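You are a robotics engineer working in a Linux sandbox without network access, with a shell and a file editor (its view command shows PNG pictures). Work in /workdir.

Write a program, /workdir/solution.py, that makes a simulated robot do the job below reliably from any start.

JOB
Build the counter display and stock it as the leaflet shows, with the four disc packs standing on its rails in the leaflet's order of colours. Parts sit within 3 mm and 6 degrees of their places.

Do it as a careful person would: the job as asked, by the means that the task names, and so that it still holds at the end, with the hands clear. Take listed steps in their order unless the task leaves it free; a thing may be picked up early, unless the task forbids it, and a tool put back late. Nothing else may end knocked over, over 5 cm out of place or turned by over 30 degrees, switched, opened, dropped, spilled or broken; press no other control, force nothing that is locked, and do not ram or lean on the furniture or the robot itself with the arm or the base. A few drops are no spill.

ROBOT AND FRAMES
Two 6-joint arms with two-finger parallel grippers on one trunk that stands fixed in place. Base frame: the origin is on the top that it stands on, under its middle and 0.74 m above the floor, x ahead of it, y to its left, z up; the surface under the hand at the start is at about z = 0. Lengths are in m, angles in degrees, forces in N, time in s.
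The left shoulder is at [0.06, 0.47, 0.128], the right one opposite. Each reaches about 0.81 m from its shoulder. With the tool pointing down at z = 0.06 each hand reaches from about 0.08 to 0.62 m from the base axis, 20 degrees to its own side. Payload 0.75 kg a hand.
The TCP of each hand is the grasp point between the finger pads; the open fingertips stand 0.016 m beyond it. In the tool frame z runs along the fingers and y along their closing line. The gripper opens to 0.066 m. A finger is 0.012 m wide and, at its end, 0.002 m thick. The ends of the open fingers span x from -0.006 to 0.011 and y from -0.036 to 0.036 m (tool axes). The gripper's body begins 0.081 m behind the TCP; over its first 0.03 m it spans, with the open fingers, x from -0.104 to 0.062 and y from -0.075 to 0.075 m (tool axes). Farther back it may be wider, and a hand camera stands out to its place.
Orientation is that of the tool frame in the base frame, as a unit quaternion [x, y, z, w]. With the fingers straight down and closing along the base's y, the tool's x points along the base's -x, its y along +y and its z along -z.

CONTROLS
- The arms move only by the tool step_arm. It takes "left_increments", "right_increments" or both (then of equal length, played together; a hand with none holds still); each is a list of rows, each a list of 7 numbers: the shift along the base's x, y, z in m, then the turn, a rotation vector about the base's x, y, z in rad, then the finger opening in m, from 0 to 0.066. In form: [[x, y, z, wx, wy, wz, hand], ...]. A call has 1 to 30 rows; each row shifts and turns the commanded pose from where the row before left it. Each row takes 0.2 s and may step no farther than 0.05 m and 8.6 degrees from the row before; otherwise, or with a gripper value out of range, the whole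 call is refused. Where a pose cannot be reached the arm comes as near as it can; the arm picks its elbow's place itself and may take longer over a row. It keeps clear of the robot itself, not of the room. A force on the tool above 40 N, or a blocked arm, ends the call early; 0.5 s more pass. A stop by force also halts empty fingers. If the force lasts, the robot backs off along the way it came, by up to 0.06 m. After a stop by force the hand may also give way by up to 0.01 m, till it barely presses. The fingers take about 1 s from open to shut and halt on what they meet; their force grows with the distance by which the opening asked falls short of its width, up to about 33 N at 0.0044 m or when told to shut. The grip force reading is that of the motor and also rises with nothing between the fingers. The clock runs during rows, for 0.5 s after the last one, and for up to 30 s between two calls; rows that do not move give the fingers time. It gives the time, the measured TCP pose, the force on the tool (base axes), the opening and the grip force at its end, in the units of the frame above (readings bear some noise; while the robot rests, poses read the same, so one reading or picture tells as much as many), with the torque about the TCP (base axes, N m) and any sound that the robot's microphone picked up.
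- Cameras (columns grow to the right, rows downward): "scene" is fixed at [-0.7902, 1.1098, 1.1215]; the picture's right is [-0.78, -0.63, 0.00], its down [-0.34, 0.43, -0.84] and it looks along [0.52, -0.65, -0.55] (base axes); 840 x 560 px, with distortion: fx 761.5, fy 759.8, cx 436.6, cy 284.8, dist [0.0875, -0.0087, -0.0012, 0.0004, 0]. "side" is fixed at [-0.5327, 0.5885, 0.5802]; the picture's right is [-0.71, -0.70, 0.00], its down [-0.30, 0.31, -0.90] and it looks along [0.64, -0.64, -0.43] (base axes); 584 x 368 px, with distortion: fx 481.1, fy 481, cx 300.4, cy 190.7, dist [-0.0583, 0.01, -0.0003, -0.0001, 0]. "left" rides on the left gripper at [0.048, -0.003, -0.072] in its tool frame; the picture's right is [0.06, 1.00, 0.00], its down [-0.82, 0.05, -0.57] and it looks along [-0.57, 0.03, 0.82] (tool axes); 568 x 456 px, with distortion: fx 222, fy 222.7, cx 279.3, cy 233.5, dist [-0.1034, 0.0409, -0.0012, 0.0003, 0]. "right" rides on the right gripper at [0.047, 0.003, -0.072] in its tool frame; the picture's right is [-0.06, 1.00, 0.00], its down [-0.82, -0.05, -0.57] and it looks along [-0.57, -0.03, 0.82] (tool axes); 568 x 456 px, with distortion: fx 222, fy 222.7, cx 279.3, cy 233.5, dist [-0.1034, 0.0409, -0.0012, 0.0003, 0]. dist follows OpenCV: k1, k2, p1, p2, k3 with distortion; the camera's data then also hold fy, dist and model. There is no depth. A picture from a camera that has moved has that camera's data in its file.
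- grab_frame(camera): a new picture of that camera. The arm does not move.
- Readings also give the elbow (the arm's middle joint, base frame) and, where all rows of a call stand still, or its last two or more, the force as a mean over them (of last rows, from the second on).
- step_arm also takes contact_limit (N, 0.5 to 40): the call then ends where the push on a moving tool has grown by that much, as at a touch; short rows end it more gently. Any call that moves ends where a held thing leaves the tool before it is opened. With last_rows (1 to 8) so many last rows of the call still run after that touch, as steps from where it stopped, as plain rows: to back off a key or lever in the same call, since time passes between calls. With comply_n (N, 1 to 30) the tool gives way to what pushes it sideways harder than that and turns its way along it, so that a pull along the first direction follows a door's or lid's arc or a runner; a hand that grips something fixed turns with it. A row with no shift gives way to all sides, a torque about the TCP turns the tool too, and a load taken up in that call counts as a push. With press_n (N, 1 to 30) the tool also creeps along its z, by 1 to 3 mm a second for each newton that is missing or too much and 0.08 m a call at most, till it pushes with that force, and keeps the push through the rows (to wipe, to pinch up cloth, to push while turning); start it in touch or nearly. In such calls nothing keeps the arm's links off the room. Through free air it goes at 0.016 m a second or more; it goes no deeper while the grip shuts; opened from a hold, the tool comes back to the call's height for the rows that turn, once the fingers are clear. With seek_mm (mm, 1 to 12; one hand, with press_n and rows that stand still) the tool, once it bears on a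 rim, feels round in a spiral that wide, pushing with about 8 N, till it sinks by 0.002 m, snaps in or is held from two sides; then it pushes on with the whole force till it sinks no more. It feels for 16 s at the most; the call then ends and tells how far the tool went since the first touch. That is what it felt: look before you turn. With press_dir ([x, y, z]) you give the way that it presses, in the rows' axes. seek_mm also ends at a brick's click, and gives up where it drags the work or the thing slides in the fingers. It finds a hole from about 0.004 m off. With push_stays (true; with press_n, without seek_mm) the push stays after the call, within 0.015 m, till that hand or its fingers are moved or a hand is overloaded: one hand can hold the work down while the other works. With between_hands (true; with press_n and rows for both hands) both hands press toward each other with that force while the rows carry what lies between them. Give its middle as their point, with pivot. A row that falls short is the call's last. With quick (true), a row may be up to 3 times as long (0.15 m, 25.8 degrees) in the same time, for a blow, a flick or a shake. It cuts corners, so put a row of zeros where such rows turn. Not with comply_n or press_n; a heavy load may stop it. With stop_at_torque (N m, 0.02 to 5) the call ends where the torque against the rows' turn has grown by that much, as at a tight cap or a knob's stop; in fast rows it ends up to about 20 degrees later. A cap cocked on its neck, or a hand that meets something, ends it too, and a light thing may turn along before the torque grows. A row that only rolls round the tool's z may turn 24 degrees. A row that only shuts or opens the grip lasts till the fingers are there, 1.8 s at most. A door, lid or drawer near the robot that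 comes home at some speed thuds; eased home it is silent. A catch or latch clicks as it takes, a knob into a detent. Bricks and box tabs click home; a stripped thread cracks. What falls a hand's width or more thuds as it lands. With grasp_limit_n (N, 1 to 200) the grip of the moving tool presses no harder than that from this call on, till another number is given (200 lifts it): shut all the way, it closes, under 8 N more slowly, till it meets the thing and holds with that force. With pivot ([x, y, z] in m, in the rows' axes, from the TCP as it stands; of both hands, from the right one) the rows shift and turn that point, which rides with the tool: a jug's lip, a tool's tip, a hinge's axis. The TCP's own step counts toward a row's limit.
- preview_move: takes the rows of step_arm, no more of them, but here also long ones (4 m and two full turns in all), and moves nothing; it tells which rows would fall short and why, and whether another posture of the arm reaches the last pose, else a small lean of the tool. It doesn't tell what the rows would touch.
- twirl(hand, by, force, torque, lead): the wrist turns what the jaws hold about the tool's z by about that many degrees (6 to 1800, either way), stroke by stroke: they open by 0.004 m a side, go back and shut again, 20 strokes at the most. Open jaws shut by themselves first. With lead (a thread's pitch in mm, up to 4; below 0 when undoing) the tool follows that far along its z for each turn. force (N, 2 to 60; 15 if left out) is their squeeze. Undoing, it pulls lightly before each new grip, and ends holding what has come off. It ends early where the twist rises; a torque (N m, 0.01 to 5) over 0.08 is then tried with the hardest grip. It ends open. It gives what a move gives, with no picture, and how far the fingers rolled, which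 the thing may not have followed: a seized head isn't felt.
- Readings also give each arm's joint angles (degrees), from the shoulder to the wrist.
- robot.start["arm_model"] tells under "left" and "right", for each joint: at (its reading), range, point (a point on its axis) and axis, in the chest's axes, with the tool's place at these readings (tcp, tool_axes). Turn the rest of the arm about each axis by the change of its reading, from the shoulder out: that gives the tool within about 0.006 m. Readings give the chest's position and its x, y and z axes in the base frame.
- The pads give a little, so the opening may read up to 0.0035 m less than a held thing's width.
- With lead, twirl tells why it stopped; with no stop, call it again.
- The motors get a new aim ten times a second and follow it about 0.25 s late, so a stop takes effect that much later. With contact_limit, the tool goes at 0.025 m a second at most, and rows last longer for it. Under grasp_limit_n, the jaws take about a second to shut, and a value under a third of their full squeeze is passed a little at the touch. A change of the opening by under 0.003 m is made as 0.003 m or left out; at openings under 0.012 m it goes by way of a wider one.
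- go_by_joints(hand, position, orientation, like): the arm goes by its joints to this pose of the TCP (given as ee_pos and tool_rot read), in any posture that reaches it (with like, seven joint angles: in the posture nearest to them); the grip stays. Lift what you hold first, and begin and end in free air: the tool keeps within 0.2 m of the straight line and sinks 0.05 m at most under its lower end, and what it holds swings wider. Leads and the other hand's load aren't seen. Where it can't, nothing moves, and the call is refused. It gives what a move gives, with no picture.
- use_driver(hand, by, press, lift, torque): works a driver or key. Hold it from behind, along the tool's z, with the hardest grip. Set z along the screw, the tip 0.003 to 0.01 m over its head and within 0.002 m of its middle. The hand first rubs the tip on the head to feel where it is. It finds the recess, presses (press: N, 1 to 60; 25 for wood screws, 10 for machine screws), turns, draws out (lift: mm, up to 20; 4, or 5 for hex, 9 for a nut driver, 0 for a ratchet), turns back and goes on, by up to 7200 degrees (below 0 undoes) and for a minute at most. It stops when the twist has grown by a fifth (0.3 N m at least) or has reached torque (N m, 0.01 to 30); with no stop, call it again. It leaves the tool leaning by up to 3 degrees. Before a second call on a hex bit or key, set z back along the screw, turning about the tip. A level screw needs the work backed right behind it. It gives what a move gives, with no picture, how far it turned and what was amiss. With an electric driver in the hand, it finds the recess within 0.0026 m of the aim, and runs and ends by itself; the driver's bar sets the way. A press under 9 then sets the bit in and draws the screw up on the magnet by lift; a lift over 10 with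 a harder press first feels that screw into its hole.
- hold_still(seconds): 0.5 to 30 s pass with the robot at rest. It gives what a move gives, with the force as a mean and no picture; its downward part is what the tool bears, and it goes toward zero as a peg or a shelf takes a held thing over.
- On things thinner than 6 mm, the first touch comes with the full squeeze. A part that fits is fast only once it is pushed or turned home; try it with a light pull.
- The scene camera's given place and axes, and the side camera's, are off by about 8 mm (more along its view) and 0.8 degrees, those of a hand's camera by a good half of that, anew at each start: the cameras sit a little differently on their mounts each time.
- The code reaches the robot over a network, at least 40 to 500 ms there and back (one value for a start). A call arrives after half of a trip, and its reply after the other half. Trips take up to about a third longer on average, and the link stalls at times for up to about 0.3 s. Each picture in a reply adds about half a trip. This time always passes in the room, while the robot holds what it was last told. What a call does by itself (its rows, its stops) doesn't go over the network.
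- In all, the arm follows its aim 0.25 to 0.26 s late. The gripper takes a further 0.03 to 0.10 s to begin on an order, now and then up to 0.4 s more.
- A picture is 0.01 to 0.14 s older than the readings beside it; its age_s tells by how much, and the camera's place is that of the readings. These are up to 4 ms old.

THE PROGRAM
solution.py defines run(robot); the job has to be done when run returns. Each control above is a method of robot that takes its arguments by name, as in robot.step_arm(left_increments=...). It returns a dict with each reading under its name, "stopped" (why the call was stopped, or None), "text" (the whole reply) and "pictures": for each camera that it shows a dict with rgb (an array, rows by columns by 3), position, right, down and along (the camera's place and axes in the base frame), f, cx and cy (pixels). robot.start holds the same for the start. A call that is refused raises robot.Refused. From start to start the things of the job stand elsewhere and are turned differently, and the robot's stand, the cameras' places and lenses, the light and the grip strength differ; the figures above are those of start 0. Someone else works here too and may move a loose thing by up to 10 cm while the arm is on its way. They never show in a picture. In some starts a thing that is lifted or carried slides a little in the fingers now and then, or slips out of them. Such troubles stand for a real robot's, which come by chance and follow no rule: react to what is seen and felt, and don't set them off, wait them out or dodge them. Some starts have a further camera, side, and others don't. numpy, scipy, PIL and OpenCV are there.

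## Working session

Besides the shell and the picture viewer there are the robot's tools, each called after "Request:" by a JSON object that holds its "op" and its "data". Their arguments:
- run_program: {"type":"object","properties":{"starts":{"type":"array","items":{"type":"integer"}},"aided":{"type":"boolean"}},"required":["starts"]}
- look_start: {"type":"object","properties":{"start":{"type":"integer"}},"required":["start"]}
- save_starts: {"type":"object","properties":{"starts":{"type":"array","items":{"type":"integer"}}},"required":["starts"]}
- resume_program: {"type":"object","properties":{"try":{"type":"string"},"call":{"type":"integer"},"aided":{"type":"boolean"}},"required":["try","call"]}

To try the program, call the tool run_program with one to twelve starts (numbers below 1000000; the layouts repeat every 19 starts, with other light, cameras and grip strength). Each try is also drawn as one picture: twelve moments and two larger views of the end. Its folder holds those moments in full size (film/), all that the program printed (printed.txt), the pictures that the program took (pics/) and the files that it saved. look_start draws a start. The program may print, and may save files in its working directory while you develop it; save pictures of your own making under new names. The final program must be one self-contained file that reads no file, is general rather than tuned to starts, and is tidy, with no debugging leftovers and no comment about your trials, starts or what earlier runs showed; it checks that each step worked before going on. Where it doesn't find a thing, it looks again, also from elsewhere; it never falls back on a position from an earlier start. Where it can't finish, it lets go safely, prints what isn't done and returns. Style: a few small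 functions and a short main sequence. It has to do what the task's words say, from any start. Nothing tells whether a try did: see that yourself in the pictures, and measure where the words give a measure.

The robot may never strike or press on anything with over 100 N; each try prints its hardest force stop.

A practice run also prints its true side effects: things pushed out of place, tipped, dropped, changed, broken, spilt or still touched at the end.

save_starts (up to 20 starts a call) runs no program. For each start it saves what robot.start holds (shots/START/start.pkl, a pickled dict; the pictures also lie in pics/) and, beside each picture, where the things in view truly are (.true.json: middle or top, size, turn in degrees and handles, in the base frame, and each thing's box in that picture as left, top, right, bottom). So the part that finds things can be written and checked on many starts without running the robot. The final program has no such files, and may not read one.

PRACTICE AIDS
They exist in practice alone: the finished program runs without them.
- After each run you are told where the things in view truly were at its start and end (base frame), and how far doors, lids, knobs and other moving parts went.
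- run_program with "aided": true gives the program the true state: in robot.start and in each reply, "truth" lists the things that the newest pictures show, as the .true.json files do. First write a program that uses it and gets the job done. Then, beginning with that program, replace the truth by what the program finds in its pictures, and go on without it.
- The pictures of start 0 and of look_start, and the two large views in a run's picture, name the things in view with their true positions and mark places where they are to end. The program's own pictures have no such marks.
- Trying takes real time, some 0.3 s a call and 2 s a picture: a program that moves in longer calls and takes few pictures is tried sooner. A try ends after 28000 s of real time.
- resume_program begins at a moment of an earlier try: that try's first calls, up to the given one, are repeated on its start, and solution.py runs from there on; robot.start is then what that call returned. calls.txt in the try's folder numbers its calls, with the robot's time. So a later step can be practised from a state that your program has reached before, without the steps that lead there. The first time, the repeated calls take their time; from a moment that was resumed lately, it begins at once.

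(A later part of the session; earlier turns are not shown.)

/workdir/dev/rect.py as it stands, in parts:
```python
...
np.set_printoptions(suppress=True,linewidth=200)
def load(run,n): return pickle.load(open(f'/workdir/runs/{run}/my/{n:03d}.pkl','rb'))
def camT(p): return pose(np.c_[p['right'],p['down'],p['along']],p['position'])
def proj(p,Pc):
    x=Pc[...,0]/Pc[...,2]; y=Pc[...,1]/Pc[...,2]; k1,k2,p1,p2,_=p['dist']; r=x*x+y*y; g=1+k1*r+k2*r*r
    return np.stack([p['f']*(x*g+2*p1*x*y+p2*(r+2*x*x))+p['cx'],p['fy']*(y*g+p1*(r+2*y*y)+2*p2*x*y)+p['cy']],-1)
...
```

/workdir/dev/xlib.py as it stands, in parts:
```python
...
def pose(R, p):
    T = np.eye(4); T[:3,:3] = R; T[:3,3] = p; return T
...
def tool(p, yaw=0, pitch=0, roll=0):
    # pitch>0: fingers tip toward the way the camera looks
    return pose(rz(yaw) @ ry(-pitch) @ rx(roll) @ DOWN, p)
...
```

View /workdir/v/m.png

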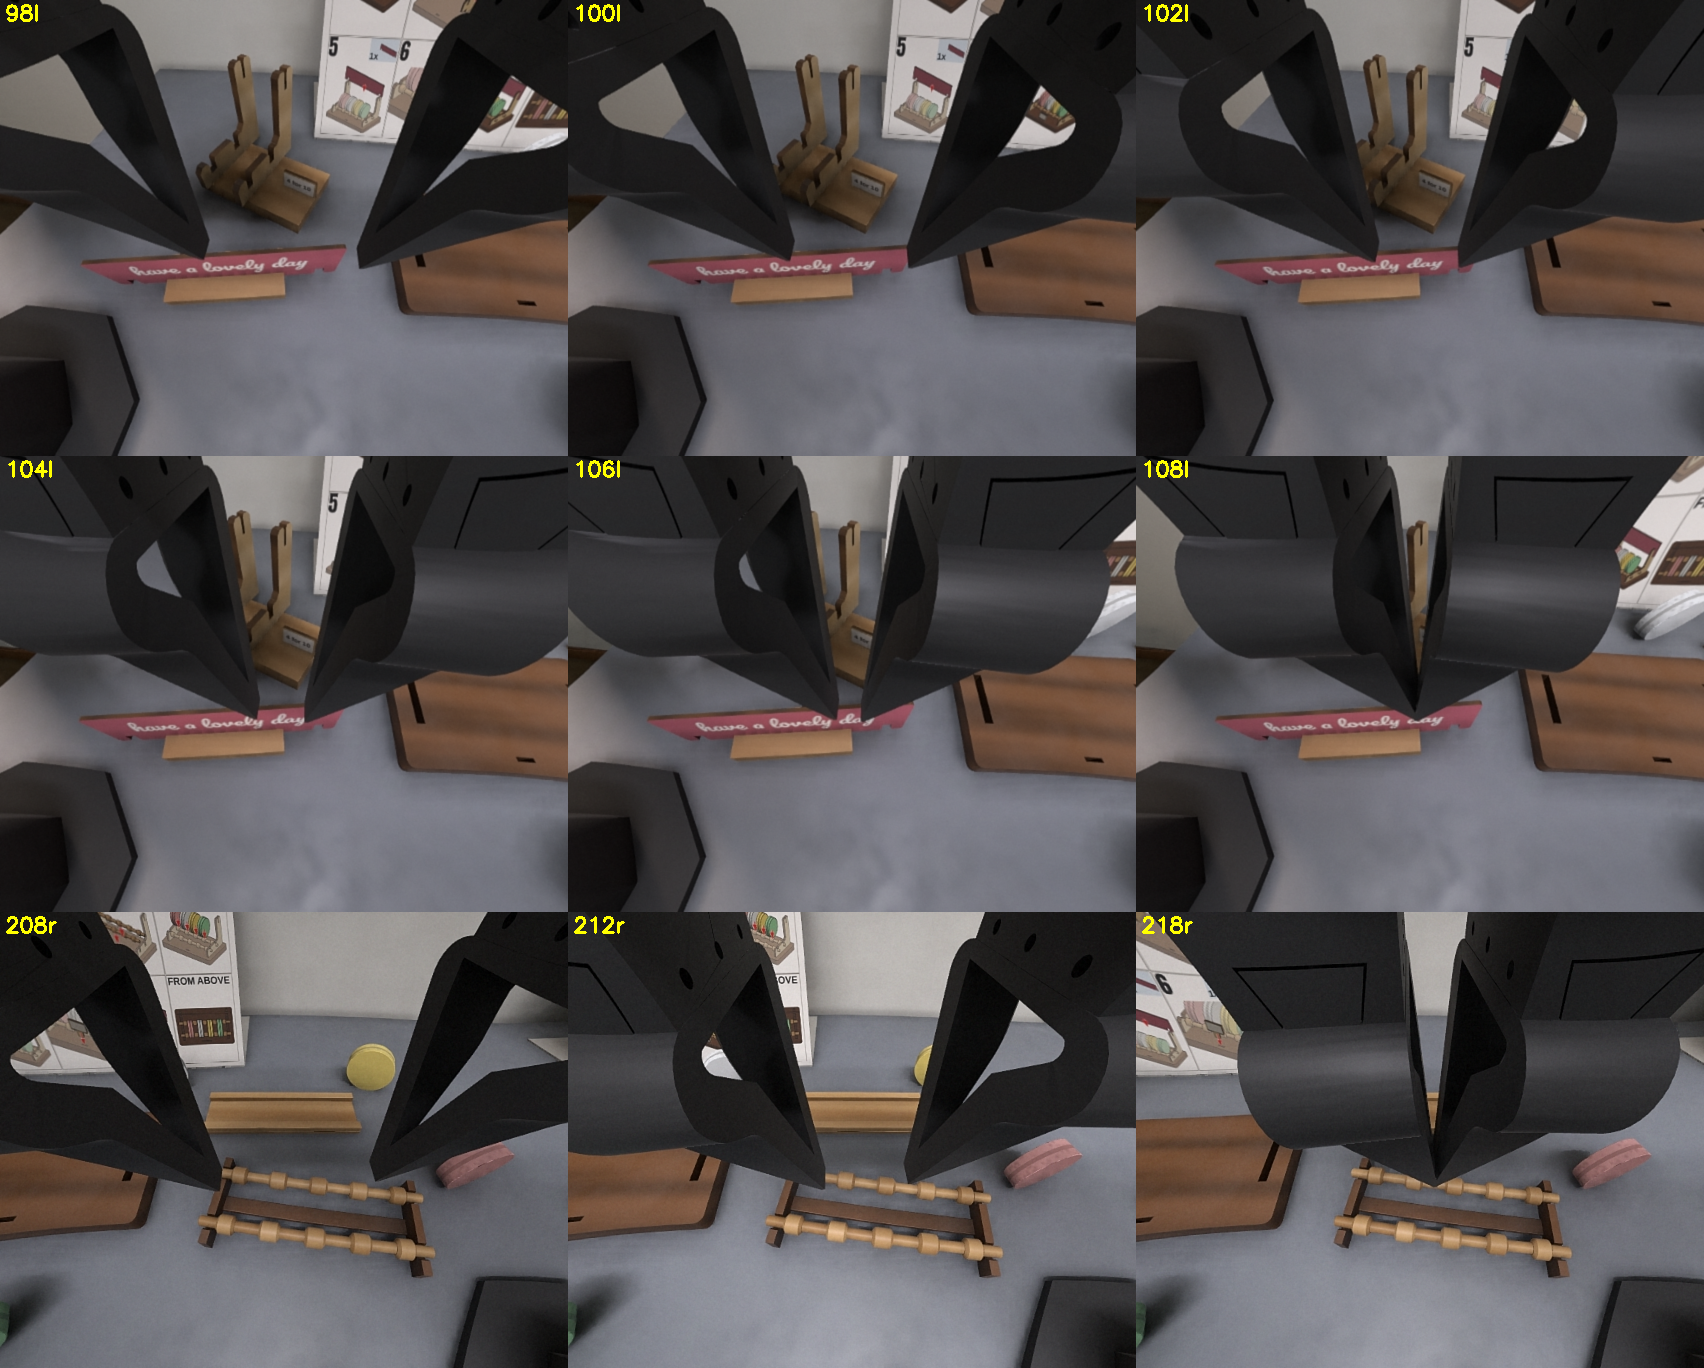

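```bash
cd /workdir; cat > dev/zoom.py <<'EOF'
import sys; from rect import *
def zoom(p,x0,x1,y0,y1,s,gamma=0.6,grid=20):
    im=p['rgb'][y0:y1,x0:x1,::-1]; im=(255*(im/255.)**gamma).astype(np.uint8)
    im=cv2.resize(im,None,fx=s,fy=s,interpolation=cv2.INTER_CUBIC)
    for x in range(-(-x0//grid)*grid,x1,grid):
        cv2.putText(im,str(x),(int((x-x0+.5)*s)-10,10),0,0.35,(0,255,255))
        for y in range(-(-y0//grid)*grid,y1,grid): cv2.circle(im,(int((x-x0+.5)*s),int((y-y0+.5)*s)),1,(0,255,0),-1)
    for y in range(-(-y0//grid)*grid,y1,grid): cv2.putText(im,str(y),(0,int((y-y0+.5)*s)+3),0,0.35,(0,255,255))
    return im
EOF
cd dev; python3 -c "
from zoom import *
ims=[zoom(load('009_start3',n),0,568,170,456,3) for n in (208,212)]
cv2.imwrite('../v/a.png',np.vstack(ims))
for n in (98,100,102,104,106,108,208,210,212,214,216,218): print(n,load('009_start3',n)['last']['left_opening'],load('009_start3',n)['last']['right_opening'])
"
```

```text
98 0.0659 0.0659
100 0.0499 0.0659
102 0.0349 0.0659
104 0.0198 0.0659
106 0.0099 0.0659
108 0.0 0.0659
208 0.0659 0.0659
210 0.0659 0.0499
212 0.0659 0.0349
214 0.0659 0.0198
216 0.0659 0.0099
218 0.0659 0.0
```

View /workdir/v/a.png

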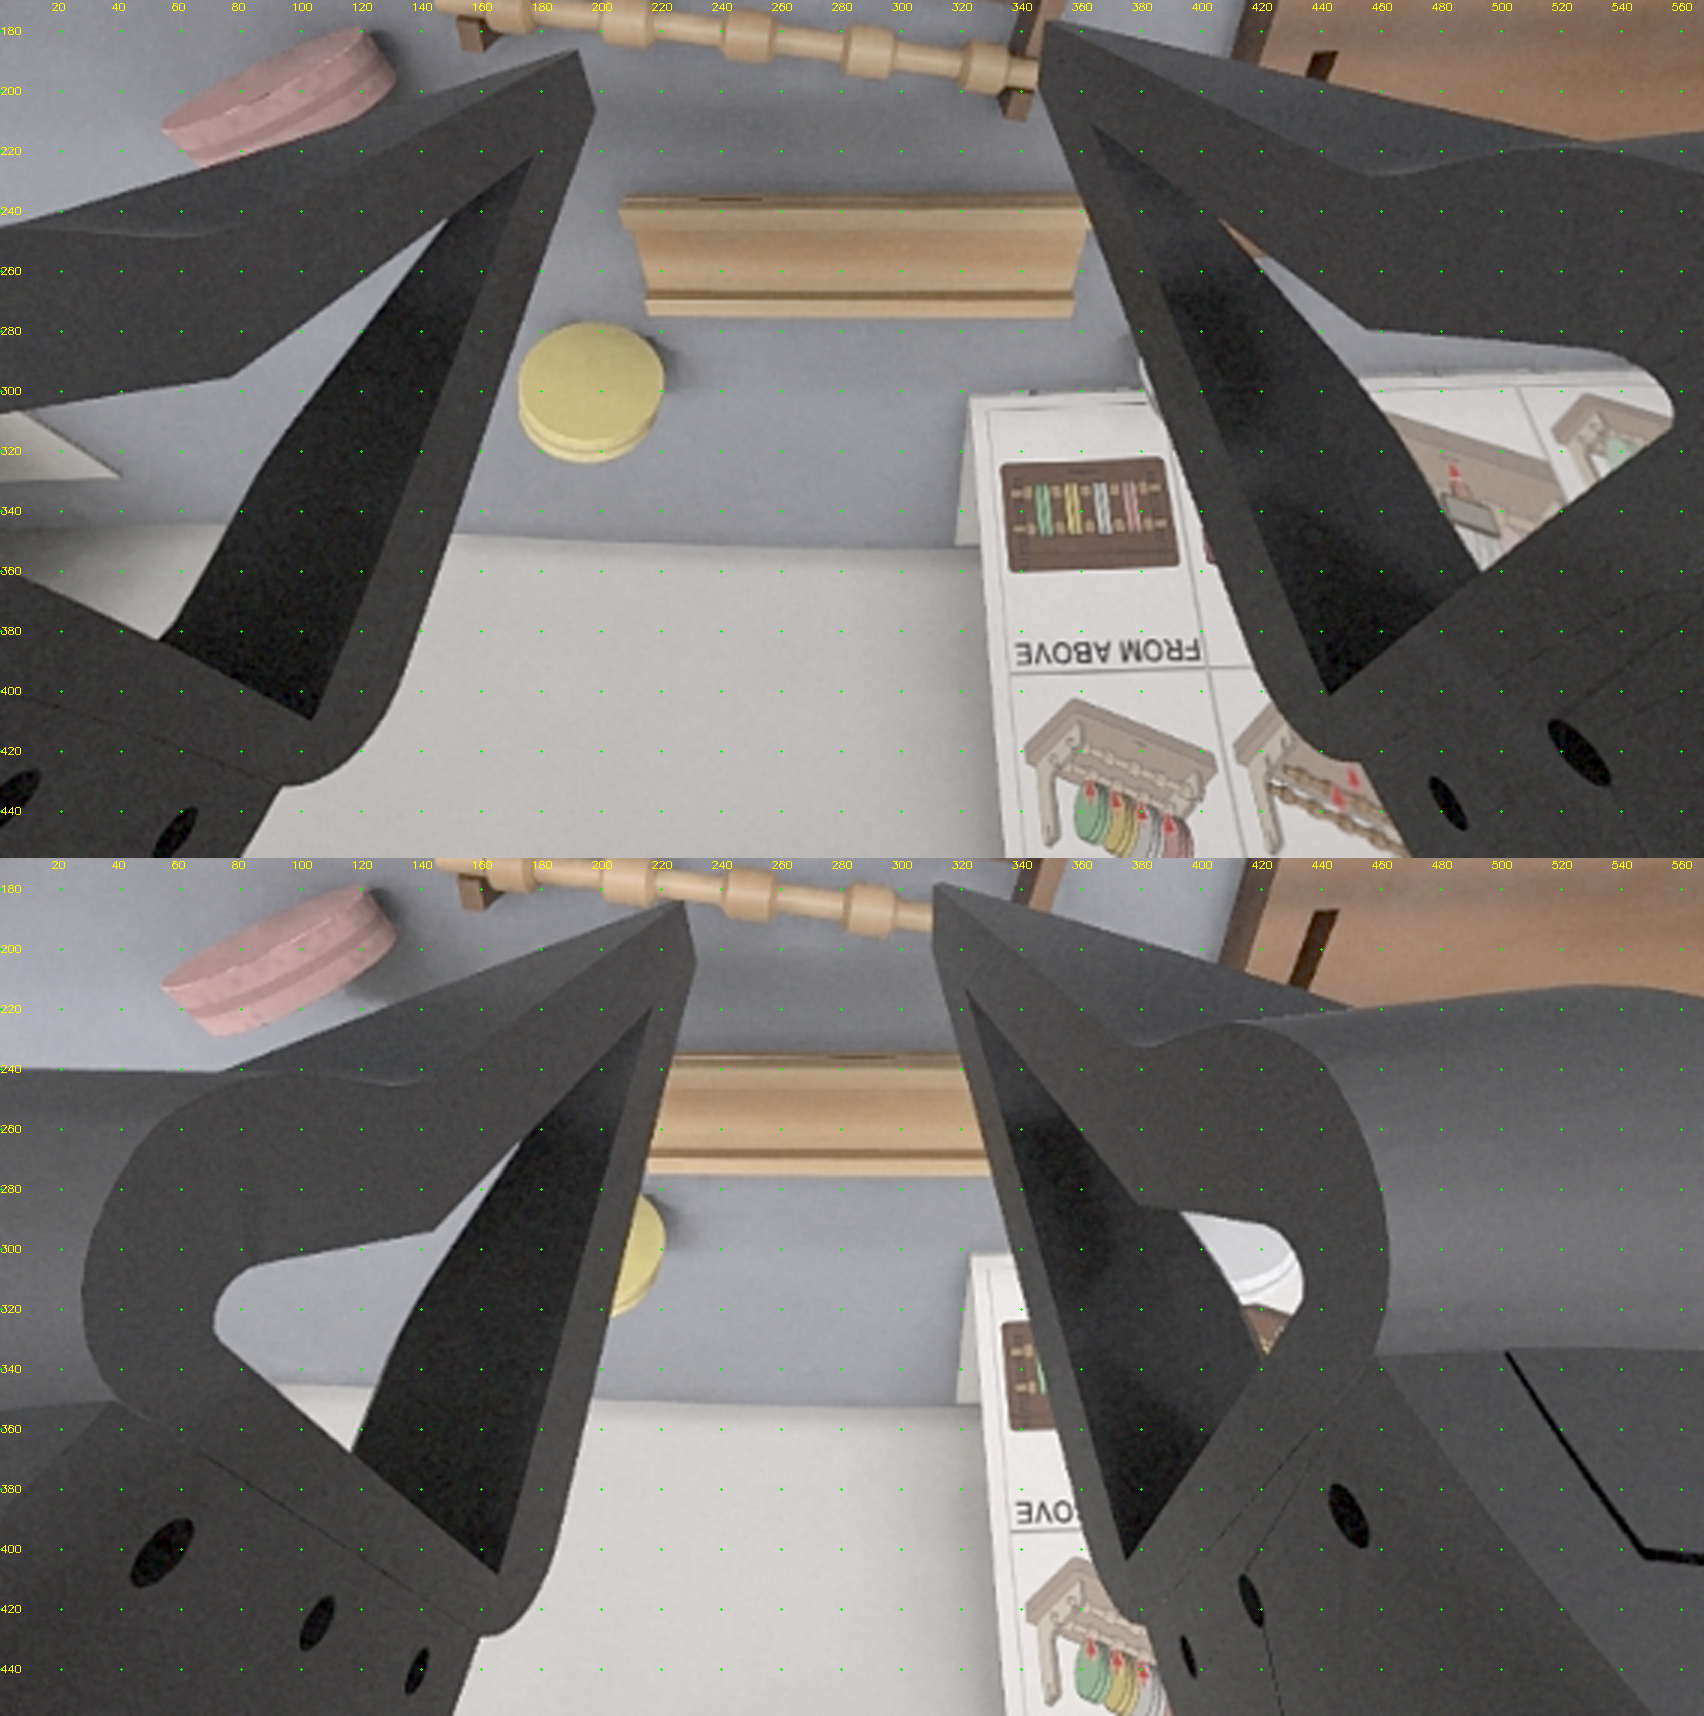

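```bash
cd /workdir/dev; cat > tri.py <<'EOF'
from rect import *
p=load('009_start3',208); h='right'
T=pose(Rot.from_quat(p['last'][h+'_tool_rot']).as_matrix(),p['last'][h+'_ee_pos']); M=np.linalg.inv(T)@camT(p); print(M.round(4))
pts={'tipA':[(579,50),(1046,19),(685,900),(937,882)],'tipB':[(597,108),(1037,80),(697,962),(932,945)],'holetop':[(533,156),(1093,124),(651,1008),(966,988)],
'holekink':[(232,376),(1367,329),(435,1231),(1140,1205)],'holecorner':[(312,720),(1329,695),(500,1574),(1127,1560)],'knee':[(282,787),(1360,763),(480,1636),(1143,1622)],
'outkink':[(200,238),(1380,177),(405,1086),(1140,1048)],'inner':[(405,680),(1262,665),(553,1535),(1092,1520)],'rootcorner':[None,None,(112,1402),(1372,1355)]}
def uv(q,i): return np.array([q[0]/3-.5,(q[1]-858*(i>1))/3-.5+170])
Mi=np.linalg.inv(M); names=list(pts)
def res(v):
    out=[]
    R=Rot.from_rotvec(v[1:4]/100).as_matrix()
    for j,k in enumerate(names):
        x,y,z=v[4+3*j:7+3*j]
        for i,(q,sg,op) in enumerate(zip(pts[k],(-1,1,-1,1),(65.9,65.9,34.9,34.9))):
            if q is None: continue
            P=np.array([x,sg*(y+op/2)+v[0],z])/1000
            out+=list(proj(p,R@(Mi[:3,:3]@P+Mi[:3,3]))-uv(q,i))
    return np.r_[out,v[1:4]*0.5,v[4:]*1e-3]
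r=least_squares(res,np.zeros(4+3*len(names))); print(r.x[:4].round(2),abs(r.fun).max())
for j,k in enumerate(names): print(k,r.x[4+3*j:7+3*j].round(1))
EOF
python3 tri.py
```

```text
[[-0.0591 -0.8158 -0.5753  0.0488]
 [ 0.9982 -0.0482 -0.0343  0.003 ]
 [ 0.0002 -0.5764  0.8172 -0.0704]
 [ 0.      0.      0.      1.    ]]
[-3.44 -0.01  0.14 -0.49] 2.2191865361421605
tipA [13.4  0.6 19.2]
tipB [ 4.5 -0.1 17.7]
holetop [ 7.6  1.9 -0.6]
holekink [ 14.8   6.6 -41.3]
holecorner [-12.2   7.2 -53.8]
knee [-13.2   7.4 -57.3]
outkink [ 24.3   6.3 -37.1]
inner [-23.    8.4 -47.8]
rootcorner [ 23.6   8.3 -57.4]
```

```bash
mkdir -p /workdir/src; cd /workdir/src; cat > a_geom.py <<'EOF'
"""Builds the counter display and stocks it with the four disc packs."""
import itertools
import math

import cv2
import numpy as np
from scipy.optimize import least_squares
from scipy.spatial import ConvexHull
from scipy.spatial.transform import Rotation

MM = 0.001
DEG = math.pi / 180
RANDOM = np.random.default_rng(0)


class Trouble(Exception):
    """A step did not work."""


# ---------------------------------------------------------------- poses

def pose(rotation=np.eye(3), place=(0, 0, 0)):
    T = np.eye(4)
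    T[:3, :3], T[:3, 3] = rotation, place
    return T


def shift(x=0, y=0, z=0):
    """A shift in millimetres."""
    return pose(place=np.array([x, y, z]) * MM)


def turn(axis, degrees):
    i, j = {"x": (1, 2), "y": (2, 0), "z": (0, 1)}[axis]
    T = np.eye(4)
    T[i, i] = T[j, j] = math.cos(degrees * DEG)
    T[j, i] = math.sin(degrees * DEG)
    T[i, j] = -T[j, i]
    return T


def inv(T):
    return pose(T[:3, :3].T, -T[:3, :3].T @ T[:3, 3])


def carry(T, points):
    return points @ T[:3, :3].T + T[:3, 3]


def nudge(v):
    """The pose of a shift and a rotation vector."""
    return pose(Rotation.from_rotvec(v[3:]).as_matrix(), v[:3])


def offset(T):
    return np.r_[T[:3, 3], Rotation.from_matrix(T[:3, :3]).as_rotvec()]


def spread(*sizes):
    """Uncertainties along and about x, y and z, given in millimetres and degrees."""
    return np.array(sizes) * ([MM] * 3 + [DEG] * 3)


def unit(v):
    return v / np.maximum(np.linalg.norm(v, axis=-1, keepdims=True), 1e-12)


def heading(T):
    return math.atan2(T[1, 0], T[0, 0]) / DEG


# ---------------------------------------------------------------- shapes

class Prism:
    """An anticlockwise outline with clockwise holes (mm), drawn out along the third of `axes`."""

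    def __init__(self, axes, low, high, *loops):
        self.axes = ["xyz".index(a) for a in axes]
        self.low, self.high = low * MM, high * MM
        self.loops = [np.array(loop, float) * MM for loop in loops]
        self.a = np.vstack(self.loops)
        self.b = np.vstack([np.roll(loop, -1, 0) for loop in self.loops])

    def edges(self):
        """Each edge's ends, the normals of its two faces, and whether it only parts facets of a curve."""
        back = np.argsort(self.axes)
        for loop in self.loops:
            ahead = np.roll(loop, -1, 0)
            normals = np.c_[unit(ahead - loop)[:, ::-1] * [1, -1], np.zeros(len(loop))]
            for a, b, n, before in zip(loop, ahead, normals, np.roll(normals, 1, 0)):
                for z, up in ((self.low, -1.0), (self.high, 1.0)):
                    yield np.array([[*a, z], [*b, z], n, [0, 0, up]])[:, back], False
                yield np.array([[*a, self.low], [*a, self.high], n, before])[:, back], n @ before > 0.85

    def inside(self, flat):
        x, y = flat[:, :1], flat[:, 1:2]
        (ax, ay), (bx, by) = self.a.T, self.b.T
        crossed = ((ay > y) != (by > y)) & (x < ax + (y - ay) * (bx - ax) / (by - ay + 1e-15))
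        return crossed.sum(1) % 2 == 1

    def hides(self, points, eye):
        """Whether the line of sight to each point passes through the prism."""
        p, d = points[:, self.axes], (eye - points)[:, self.axes] + 1e-12
        box = np.array([[*self.a.min(0), self.low], [*self.a.max(0), self.high]])
        t = (box[:, None] - p) / d
        t0, t1 = np.maximum(t.min(0).max(1), 0), np.minimum(t.max(0).min(1), 1)
        hidden = t0 < t1
        start = (p + t0[:, None] * d)[hidden, :2] + 1e-7 * unit(d[hidden, :2])
        run = ((t1 - t0)[:, None] * d)[hidden, None, :2]
        side, to = self.b - self.a, self.a - start[:, None]
        cross = lambda u, v: u[..., 0] * v[..., 1] - u[..., 1] * v[..., 0]
        det = cross(run, side) + 1e-18
        along, across = cross(to, side) / det, cross(to, run) / det
        cut = ((along > 0) & (along < 1) & (across >= 0) & (across <= 1)).any(1)
        hidden[hidden] = cut | self.inside(start)
        return hidden

    def distance(self, points):
        p = points[:, self.axes]
        side, to = self.b - self.a, p[:, None, :2] - self.a
        t = np.clip((to * side).sum(2) / (side * side).sum(1), 0, 1)
        flat = np.linalg.norm(to - t[..., None] * side, axis=2).min(1) * np.where(self.inside(p), -1, 1)
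        deep = np.maximum(self.low - p[:, 2], p[:, 2] - self.high)
        return np.hypot(np.maximum(flat, 0), np.maximum(deep, 0)) + np.minimum(np.maximum(flat, deep), 0)


class Shape:
    """Prisms of one colour, with points spaced along their edges."""

    def __init__(self, colour, *prisms, step=2.0):
        self.colour, self.prisms = colour, prisms
        rows = []
        for prism in prisms:
            for (a, b, n1, n2), curved in prism.edges():
                count = max(1, round(np.linalg.norm(b - a) / (step * MM)))
                rows += [[*(a + (b - a) * (i + 0.5) / count), *unit(b - a), *n1, *n2, curved] for i in range(count)]
        rows = np.array(rows)
        rows = rows[self.distance(rows[:, :3] + 0.2 * MM * (rows[:, 6:9] + rows[:, 9:12])) > 0]
        self.points, self.along, self.n1, self.n2 = np.split(rows[:, :12], 4, 1)
        self.curved = rows[:, 12] > 0
        self.low, self.high = self.points.min(0), self.points.max(0)

    def distance(self, points):
        return np.min([prism.distance(points) for prism in self.prisms], 0)

    def hides(self, points, eye):
        return np.any([prism.hides(points, eye) for prism in self.prisms], 0)


def box(x0, x1, y0, y1):
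    return [(x0, y0), (x1, y0), (x1, y1), (x0, y1)]


def arc(x, y, radius, start=0, end=360, step=15):
    return [(x + radius * math.cos(a * DEG), y + radius * math.sin(a * DEG)) for a in np.arange(start, end, step)]


def notch(middle, width, top, bottom):
    """A notch with a flared mouth in an upper edge that runs from right to left."""
    right = [(width / 2 + 1.5, top), (width / 2, top - 3), (width / 2, bottom)]
    return [(middle + x, y) for x, y in right] + [(middle - x, y) for x, y in right[::-1]]


def hole(x, y, width, length):
    return box(x - width / 2, x + width / 2, y - length / 2, y + length / 2)[::-1]

EOF
cd ../dev; python3 -c "
from zoom import *
cv2.imwrite('../v/a.png',np.vstack([zoom(load('009_start3',4),150,500,0,260,4),zoom(load('009_start26',8),150,500,0,260,4)]))
"
```

```text
(no output)
```

View /workdir/v/a.png

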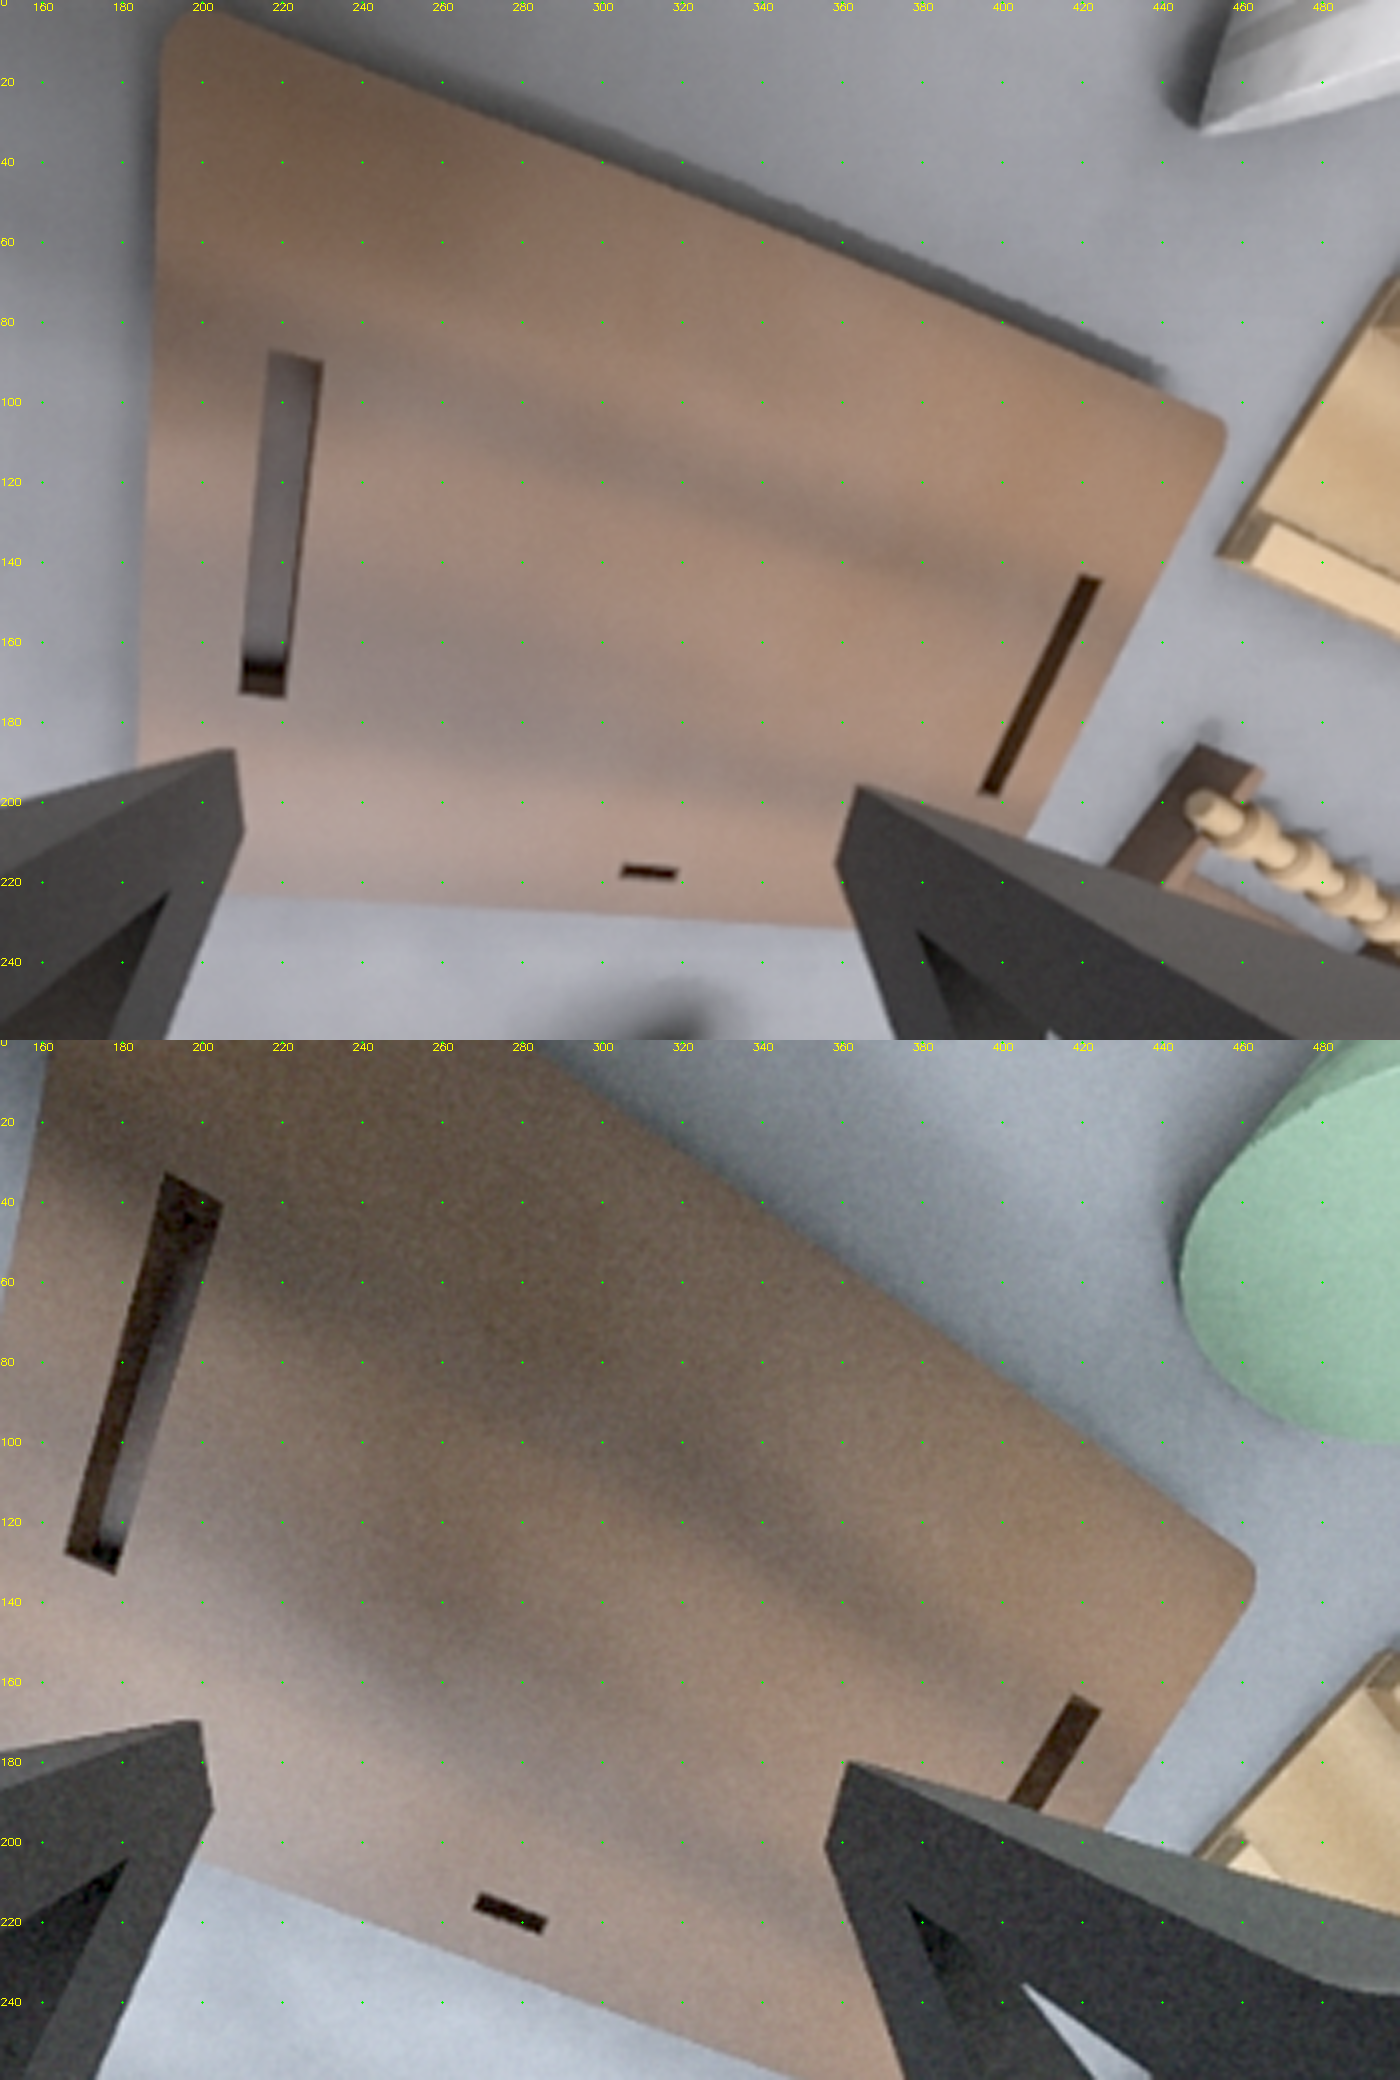

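```bash
cd /workdir/src; cat > b_parts.py <<'EOF'

# Parts have x along the display's length, y toward its back and z up. The base and the sides
# have their origin on the base's top, as have the sides and the tag in their rack.
BASE = Shape("walnut", Prism(
    "xyz", -22, 0,
    arc(112, 62, 8, 0, 91, 22.5) + arc(-112, 62, 8, 90, 181, 22.5)
    + arc(-112, -67, 8, 180, 271, 22.5) + arc(112, -67, 8, 270, 361, 22.5),
    hole(-97, 0, 9.6, 60.6), hole(97, 0, 9.6, 60.6), hole(0, -61.7, 16.6, 4.6)), step=3)
SIDE = Shape("beech", Prism(
    "yzx", -4.5, 4.5,
    [(-55, 0), (-30, 0), (-30, -12), (-28, -15), (28, -15), (30, -12), (30, 0), (65, 0), (65, 108), (61, 112)]
    + notch(50, 4.6, 112, 92) + [(39, 112), (35, 108), (35, 39), (28, 32)]
    + notch(14, 10.6, 32, 15) + notch(-34, 10.6, 32, 15) + [(-49, 32), (-55, 26)]))

EOF
cat > c_vision.py <<'EOF'

# ---------------------------------------------------------------- pictures

class Thing:
    def __init__(self, name, shape, place):
        self.name, self.shape, self.pose = name, shape, place


def finger_hulls(opening):
    """Convex pieces of the two fingers in the tool frame."""
    pieces = ([(11.5, -1, 17), (0.5, -1, 16), (11.5, 4, 17), (0.5, 4, 16), (23, 5, -40), (23, 24, -40),
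               (-28, 6, -48), (-28, 24, -48)],
              [(x, y, z) for x, z in ((22, -39), (28, -46), (28, -56), (20, -64), (-28, -46), (-24, -64))
               for y in (5.5, 36)],
              [(x, y, z) for x in (-22, 21) for y in (5.5, 36) for z in (-60, -81)])
    return [(np.array(piece) * MM + [0, opening / 2, 0]) * [1, side, 1] for piece in pieces for side in (-1, 1)]


class Picture:
    def __init__(self, data, camera, tool, opening):
        self.rgb = data["rgb"].astype(np.float32)
        self.camera, self.tool, self.opening = camera, tool, opening
        self.focal, self.centre = np.array([data["f"], data["fy"]]), np.array([data["cx"], data["cy"]])
        self.lens = data["dist"]
        self.size = np.array(self.rgb.shape[1::-1])
        self.fingers = [ConvexHull(carry(tool, hull)).equations for hull in finger_hulls(opening)]

    def project(self, points):
        p = carry(inv(self.camera), points)
        x, y = np.moveaxis(p[..., :2] / np.maximum(p[..., 2:], 1e-3), -1, 0).clip(-3, 3)
        k1, k2, p1, p2, _ = self.lens
        r = x * x + y * y
        gain = 1 + k1 * r + k2 * r * r
        bent = np.stack([x * gain + 2 * p1 * x * y + p2 * (r + 2 * x * x),
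                         y * gain + 2 * p2 * x * y + p1 * (r + 2 * y * y)], -1)
        return bent * self.focal + self.centre

    def shows(self, points, things=()):
        """Whether points are in the picture, and hidden neither by the fingers nor by these things."""
        eye, pixels = self.camera[:3, 3], self.project(points)
        seen = ((pixels > 3) & (pixels < self.size - 4)).all(1) & ((points - eye) @ self.camera[:3, 2] > 0.01)
        for planes in self.fingers:
            rate = (points - eye) @ planes[:, :3].T
            t = -(planes[:, :3] @ eye + planes[:, 3]) / (rate + 1e-15)
            seen &= np.where(rate < 0, t, 0).max(1).clip(0) > np.where(rate >= 0, t, 1).min(1).clip(None, 1)
        for thing in things:
            back = inv(thing.pose)
            seen[seen] = ~thing.shape.hides(carry(back, points[seen]), carry(back, eye))
        return seen

    def sample(self, image, pixels):
        return cv2.remap(image, pixels.astype(np.float32), None, cv2.INTER_CUBIC, borderMode=cv2.BORDER_REPLICATE)

    def outline(self, things, others=()):
        """The edge points of these things that the picture shows, and their edges' directions."""
        rows = []
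        for thing in things:
            shape = thing.shape
            sight = unit(carry(inv(thing.pose), self.camera[:3, 3]) - shape.points)
            f1, f2 = (sight * shape.n1).sum(1), (sight * shape.n2).sum(1)
            keep = ((f1 * f2 < 0) | (np.minimum(f1, f2) > 0.12) & ~shape.curved)
            keep &= np.abs((sight * shape.along).sum(1)) < 0.95
            lifted = shape.points + 0.3 * MM * unit(shape.n1 + shape.n2)
            keep[keep] = self.shows(carry(thing.pose, lifted[keep]), [*things, *others])
            rows.append(np.c_[carry(thing.pose, shape.points[keep]), shape.along[keep] @ thing.pose[:3, :3].T])
        return np.split(np.vstack(rows), 2, 1)

    def edges(self, pixels, normals, reach, count=6):
        """Offsets and strengths of the likeliest edges along each normal."""
        steps = np.arange(-reach - 2, reach + 2.01, 0.5)
        line = pixels[:, None] + steps[:, None] * normals[:, None]
        aside = normals[:, None, ::-1] * [1, -1]
        profile = np.mean([self.sample(self.rgb, line + k * aside) for k in (-1.6, -0.8, 0, 0.8, 1.6)], 0)
        change = profile[:, 3:] - profile[:, :-3]
        grey = change.mean(2, keepdims=True)
        slope = np.linalg.norm(grey + 2 * (change - grey), axis=2)
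        left, middle, right = slope[:, :-2], slope[:, 1:-1], slope[:, 2:]
        where = steps[2:-3] + 0.25 + 0.25 * (left - right) / np.minimum(left - 2 * middle + right, -1e-6)
        sharp = np.maximum(middle - cv2.blur(slope, (13, 1))[:, 1:-1] * 0.8, 0) * (middle >= np.maximum(left, right))
        strength = sharp ** 2 / (sharp ** 2 + 30)
        best = np.argsort(-strength, 1)[:, :count]
        return np.take_along_axis(where, best, 1), np.take_along_axis(strength, best, 1)


def doubt(frame, sizes):
    """The covariance of a small motion about the base's origin, from uncertainties in some frame."""
    R, p = frame[:3, :3], frame[:3, 3]
    lever = np.block([[R, np.cross(p, R.T).T], [np.zeros((3, 3)), R]]) * sizes
    return lever @ lever.T


def align(picture, things, covariance, others=(), tries=60):
    """The rigid motion that lays these things' edges on those in the picture, and how well they then match."""
    values, vectors = np.linalg.eigh(covariance)
    root = vectors * np.sqrt(values.clip(1e-14))
    state, motion, match, sure = np.zeros(6), np.eye(4), 0.0, covariance
    for scatter, starts, most in ((1.0, tries, 250), (0.3, tries // 2, 400), (0.0, 1, 1500), (0.0, 1, 1500)):
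        moved = [Thing(t.name, t.shape, motion @ t.pose) for t in things]
        points, along = picture.outline(moved, others)
        if len(points) < 12:
            return motion, 0.0, covariance
        pick = RANDOM.permutation(len(points))[:most]
        points, along = points[pick], along[pick]
        pixels = picture.project(points)
        rates = np.stack([picture.project(points + 1e-5 * e) - pixels for e in np.eye(3)], 2) / 1e-5
        tangents = np.einsum("nij,nj->ni", rates, along)
        normals = unit(tangents)[:, ::-1] * [1, -1]
        pull = np.einsum("ni,nij->nj", normals, rates)
        J = np.c_[pull, np.cross(points, pull)] @ root
        reach = min(3 + 2.5 * scatter * np.percentile(np.linalg.norm(J, axis=1), 90), 60)
        where, strength = picture.edges(pixels, normals, reach)
        steps = scatter * RANDOM.normal(size=(starts, 6)) * np.linspace(0, 1.5, starts)[:, None] ** 0.5
        share = min(1.0, 60 / len(points))
        for width in np.geomspace(max(reach / 8, 1.0), 1.0 if scatter else 0.6, 8):
            miss = where - (steps @ J.T)[..., None]
            near = strength * np.exp(-0.5 * (miss / width) ** 2)
            near *= share / (near.sum(2, keepdims=True) + 0.2) / width ** 2
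            normal = (J.T * near.sum(2)[:, None]) @ J + np.eye(6)
            steps += np.linalg.solve(normal, ((near * miss).sum(2) @ J - steps - state)[..., None])[..., 0]
        miss = where - (steps @ J.T)[..., None]
        matches = (strength * np.exp(-0.5 * (miss / (1.2 if scatter else 0.8)) ** 2)).max(2).mean(1)
        best = np.argmax(matches - 0.003 * ((steps + state) ** 2).sum(1))
        state, match, sure = state + steps[best], matches[best], root @ np.linalg.inv(normal[best]) @ root.T
        step, middle = root @ steps[best], points.mean(0)
        motion = pose(place=middle + step[:3] + np.cross(step[3:], middle)) @ nudge(np.r_[0, 0, 0, step[3:]]) \
            @ pose(place=-middle) @ motion
    return motion, match, sure

EOF
cat > /workdir/dev/build.sh <<'EOF'
#!/bin/sh
cat /workdir/src/[a-z]_*.py > /workdir/dev/main.py
EOF
chmod +x /workdir/dev/build.sh; /workdir/dev/build.sh
cat > /workdir/dev/dv.py <<'EOF'
import sys,pickle,json,glob,os,time; sys.path.insert(0,'/workdir/dev')
from main import *
import xlib
np.set_printoptions(suppress=True,linewidth=200)
def load(run,n): return pickle.load(open(f'/workdir/runs/{run}/my/{n:03d}.pkl','rb'))
def camT(p): return pose(np.c_[p['right'],p['down'],p['along']],p['position'])
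def toolT(r,h): return pose(Rotation.from_quat(r[h+'_tool_rot']).as_matrix(),r[h+'_ee_pos'])
def mkpic(p,off=(0,0,0)):
    h=p['camera']; T=toolT(p['last'],h); M=shift(*off)@inv(T)@camT(p)
    return Picture(p,T@M,T,p['last'][h+'_opening'])
def tpose(t): return pose(place=t['centre'])@turn('z',t['yaw'])
def draw(pic,things,others=(),s=2,col=(0,0,255),im=None,gamma=0.7):
    if im is None: im=cv2.resize((255*(pic.rgb[...,::-1]/255)**gamma).astype(np.uint8),None,fx=s,fy=s,interpolation=cv2.INTER_CUBIC)
    if things:
        for u in pic.project(pic.outline(things,others)[0]): cv2.circle(im,tuple(((u+.5)*s*16-8).astype(int).tolist()),10,col,-1,cv2.LINE_AA,4)
    return im
def sheet(ims,cols,out,rot=True,labels=None):
    ims=[cv2.rotate(i,cv2.ROTATE_180) if rot else i for i in ims]
    for i,l in zip(ims,labels or []): cv2.putText(i,str(l),(5,20),0,0.6,(0,255,255),2)
    while len(ims)%cols: ims.append(ims[0]*0)
    cv2.imwrite(out,np.vstack([np.hstack(ims[i:i+cols]) for i in range(0,len(ims),cols)]))
def shot(n):
    st=pickle.load(open(f'/workdir/shots/{n}/start.pkl','rb')); tr={}
    for f in glob.glob(f'/workdir/shots/{n}/pics/*.true.json'):
        for t in json.load(open(f))['things']: tr[(t['name'],tuple(t['centre']))]=t
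    return st,list(tr.values())
EOF
cd /workdir/dev; cat > t1.py <<'EOF'
from dv import *
run=sys.argv[1]; st,tr=shot(int(run.split('start')[1]))
B=tpose([t for t in tr if t['name']=='display base'][0])@shift(0,2.5,11)
out=[];ims=[];labs=[]
for f in sorted(glob.glob(f'/workdir/runs/{run}/my/*.pkl')):
    n=int(f[-7:-4]); p=load(run,n)
    if not(n<97 or 112<n<207): continue
    pic=mkpic(p); t=time.time(); th=Thing('b',BASE,B)
    M,m,_=align(pic,[th],doubt(pic.tool@shift(z=-200),spread(6,6,6,3,3,3)),tries=100)
    th.pose=M@B; M,m,_=align(pic,[th],doubt(pic.tool@shift(z=-200),spread(6,6,6,3,3,3)),tries=2); th.pose=M@th.pose
    e=offset(inv(pic.camera)@B@inv(th.pose)@pic.camera)/spread(1,1,1,1,1,1)
    print(n,round(m,2),e.round(1),round(time.time()-t,2)); out.append((n,p['camera'],m,inv(pic.camera)@th.pose,p['last'],inv(pic.tool)@pic.camera,_,pic.camera))
    ims.append(cv2.resize(draw(pic,[th]),None,fx=.25,fy=.25,interpolation=cv2.INTER_AREA)); labs.append(f'{n} {m:.2f}')
pickle.dump((B,out),open(f'/workdir/v/{run}.pkl','wb'))
sheet(ims[:22]+ims[46:66],6,'/workdir/v/a.png',labels=labs[:22]+labs[46:66])
EOF
python3 t1.py 009_start3 | awk 'NR<24 || (NR>46 && NR<70)'
```

```text
4 0.89 [-10.7  -4.5  -1.   -2.2   1.5  -3.6] 0.12
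6 0.89 [-7.2 -3.9 -3.1 -2.6 -0.3 -1.5] 0.13
8 0.81 [-8.9 -8.1  0.1 -1.8 -0.5 -4. ] 0.1
10 0.89 [-3.1 -1.7 -4.3 -2.3 -0.  -3.3] 0.11
12 0.83 [-4.9 -8.9  1.1 -0.9 -1.8 -3.6] 0.11
14 0.83 [-2.3 -8.  -0.1 -0.7 -2.  -3.4] 0.11
16 0.88 [-2.1 -2.7 -4.3 -1.2 -1.2 -3.9] 0.1
18 0.93 [-0.4 -2.4 -5.3 -0.4 -1.9 -3.4] 0.1
20 0.87 [-0.6  0.5 -4.2 -0.3 -1.  -4.4] 0.1
22 0.9 [ 0.5  0.6 -4.8  0.5 -1.7 -4. ] 0.12
24 0.83 [ 3.6 -2.2 -0.8  2.5 -1.3 -3.3] 0.11
26 0.87 [ 3.2 -0.9 -0.5  3.2  0.3 -3.6] 0.12
28 0.84 [ 2.   2.6 -1.3  3.   0.7 -3.9] 0.12
30 0.87 [ 3.6  3.1 -0.1  3.4 -0.2 -1.9] 0.11
32 0.88 [ 3.6  6.  -2.3  3.6 -0.2 -2.3] 0.1
34 0.83 [ 1.4  6.2  0.8  3.7  1.6 -2.6] 0.1
36 0.87 [ 0.8  6.4  3.8  3.3  2.9 -2.2] 0.13
38 0.87 [ 1.5  9.3 -0.5  3.5  1.2 -0.4] 0.1
40 0.89 [-3.3  9.7 -3.4  3.7  1.6 -2.3] 0.1
42 0.91 [-4.9  9.2 -3.5  3.6  1.9 -2.3] 0.1
44 0.88 [-7.3  8.7 -1.9  2.9  3.  -2.3] 0.11
46 0.86 [-4.4  7.9  2.9  1.7  3.1  0.2] 0.12
49 0.84 [ 1.8  7.4 -1.2  3.8  0.6 -2.1] 0.1
114 0.92 [ 1.9  3.1 -0.4  1.4  1.6 -0.1] 0.1
116 0.87 [2.  6.3 0.4 2.  1.8 0.1] 0.11
118 0.86 [ 1.5  3.   0.9  1.7  1.5 -0.9] 0.11
120 0.91 [ 1.1  2.5  1.3  1.5  1.6 -1.3] 0.1
122 0.88 [ 1.7  4.8  0.1  1.7  0.2 -1. ] 0.11
124 0.9 [ 0.9  3.2  1.8  1.3  1.  -2. ] 0.1
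126 0.9 [ 1.   3.2  1.1  1.6  0.4 -1.5] 0.1
128 0.88 [ 1.7  4.   1.8  1.1 -0.3 -2.1] 0.1
130 0.84 [ 1.6  3.6  2.2  0.8 -0.5 -2. ] 0.11
132 0.9 [ 1.9  3.2  2.9  0.7 -0.9 -1.7] 0.1
134 0.9 [ 1.7  2.8  2.6  0.4 -0.7 -2. ] 0.1
136 0.86 [ 1.7  1.7  2.4  0.5 -0.3 -2.6] 0.1
138 0.86 [ 2.5  5.1  3.4 -0.8 -0.4 -2.5] 0.1
140 0.86 [ 2.6  2.7  3.4 -1.1 -0.4 -2.6] 0.11
142 0.84 [ 3.2  3.2  4.2 -1.5 -0.2 -2.6] 0.12
144 0.87 [ 2.8  1.9  5.4 -1.6 -0.9 -2. ] 0.12
146 0.88 [ 3.4  2.   3.9 -2.1  0.5 -2.5] 0.12
148 0.9 [ 4.2  2.   3.8 -2.7  0.3 -1.4] 0.13
150 0.83 [ 4.   1.1  3.8 -2.9  0.3 -1.2] 0.11
152 0.86 [ 4.4  2.7  3.2 -2.5  1.3 -1.2] 0.13
154 0.9 [ 3.6  0.9  5.2 -2.8  0.8 -1.4] 0.13
156 0.88 [ 3.8  1.3  5.2 -2.7  1.2 -0.9] 0.12
159 0.89 [ 4.3  2.1  4.3 -2.1 -0.9 -1.8] 0.12
```

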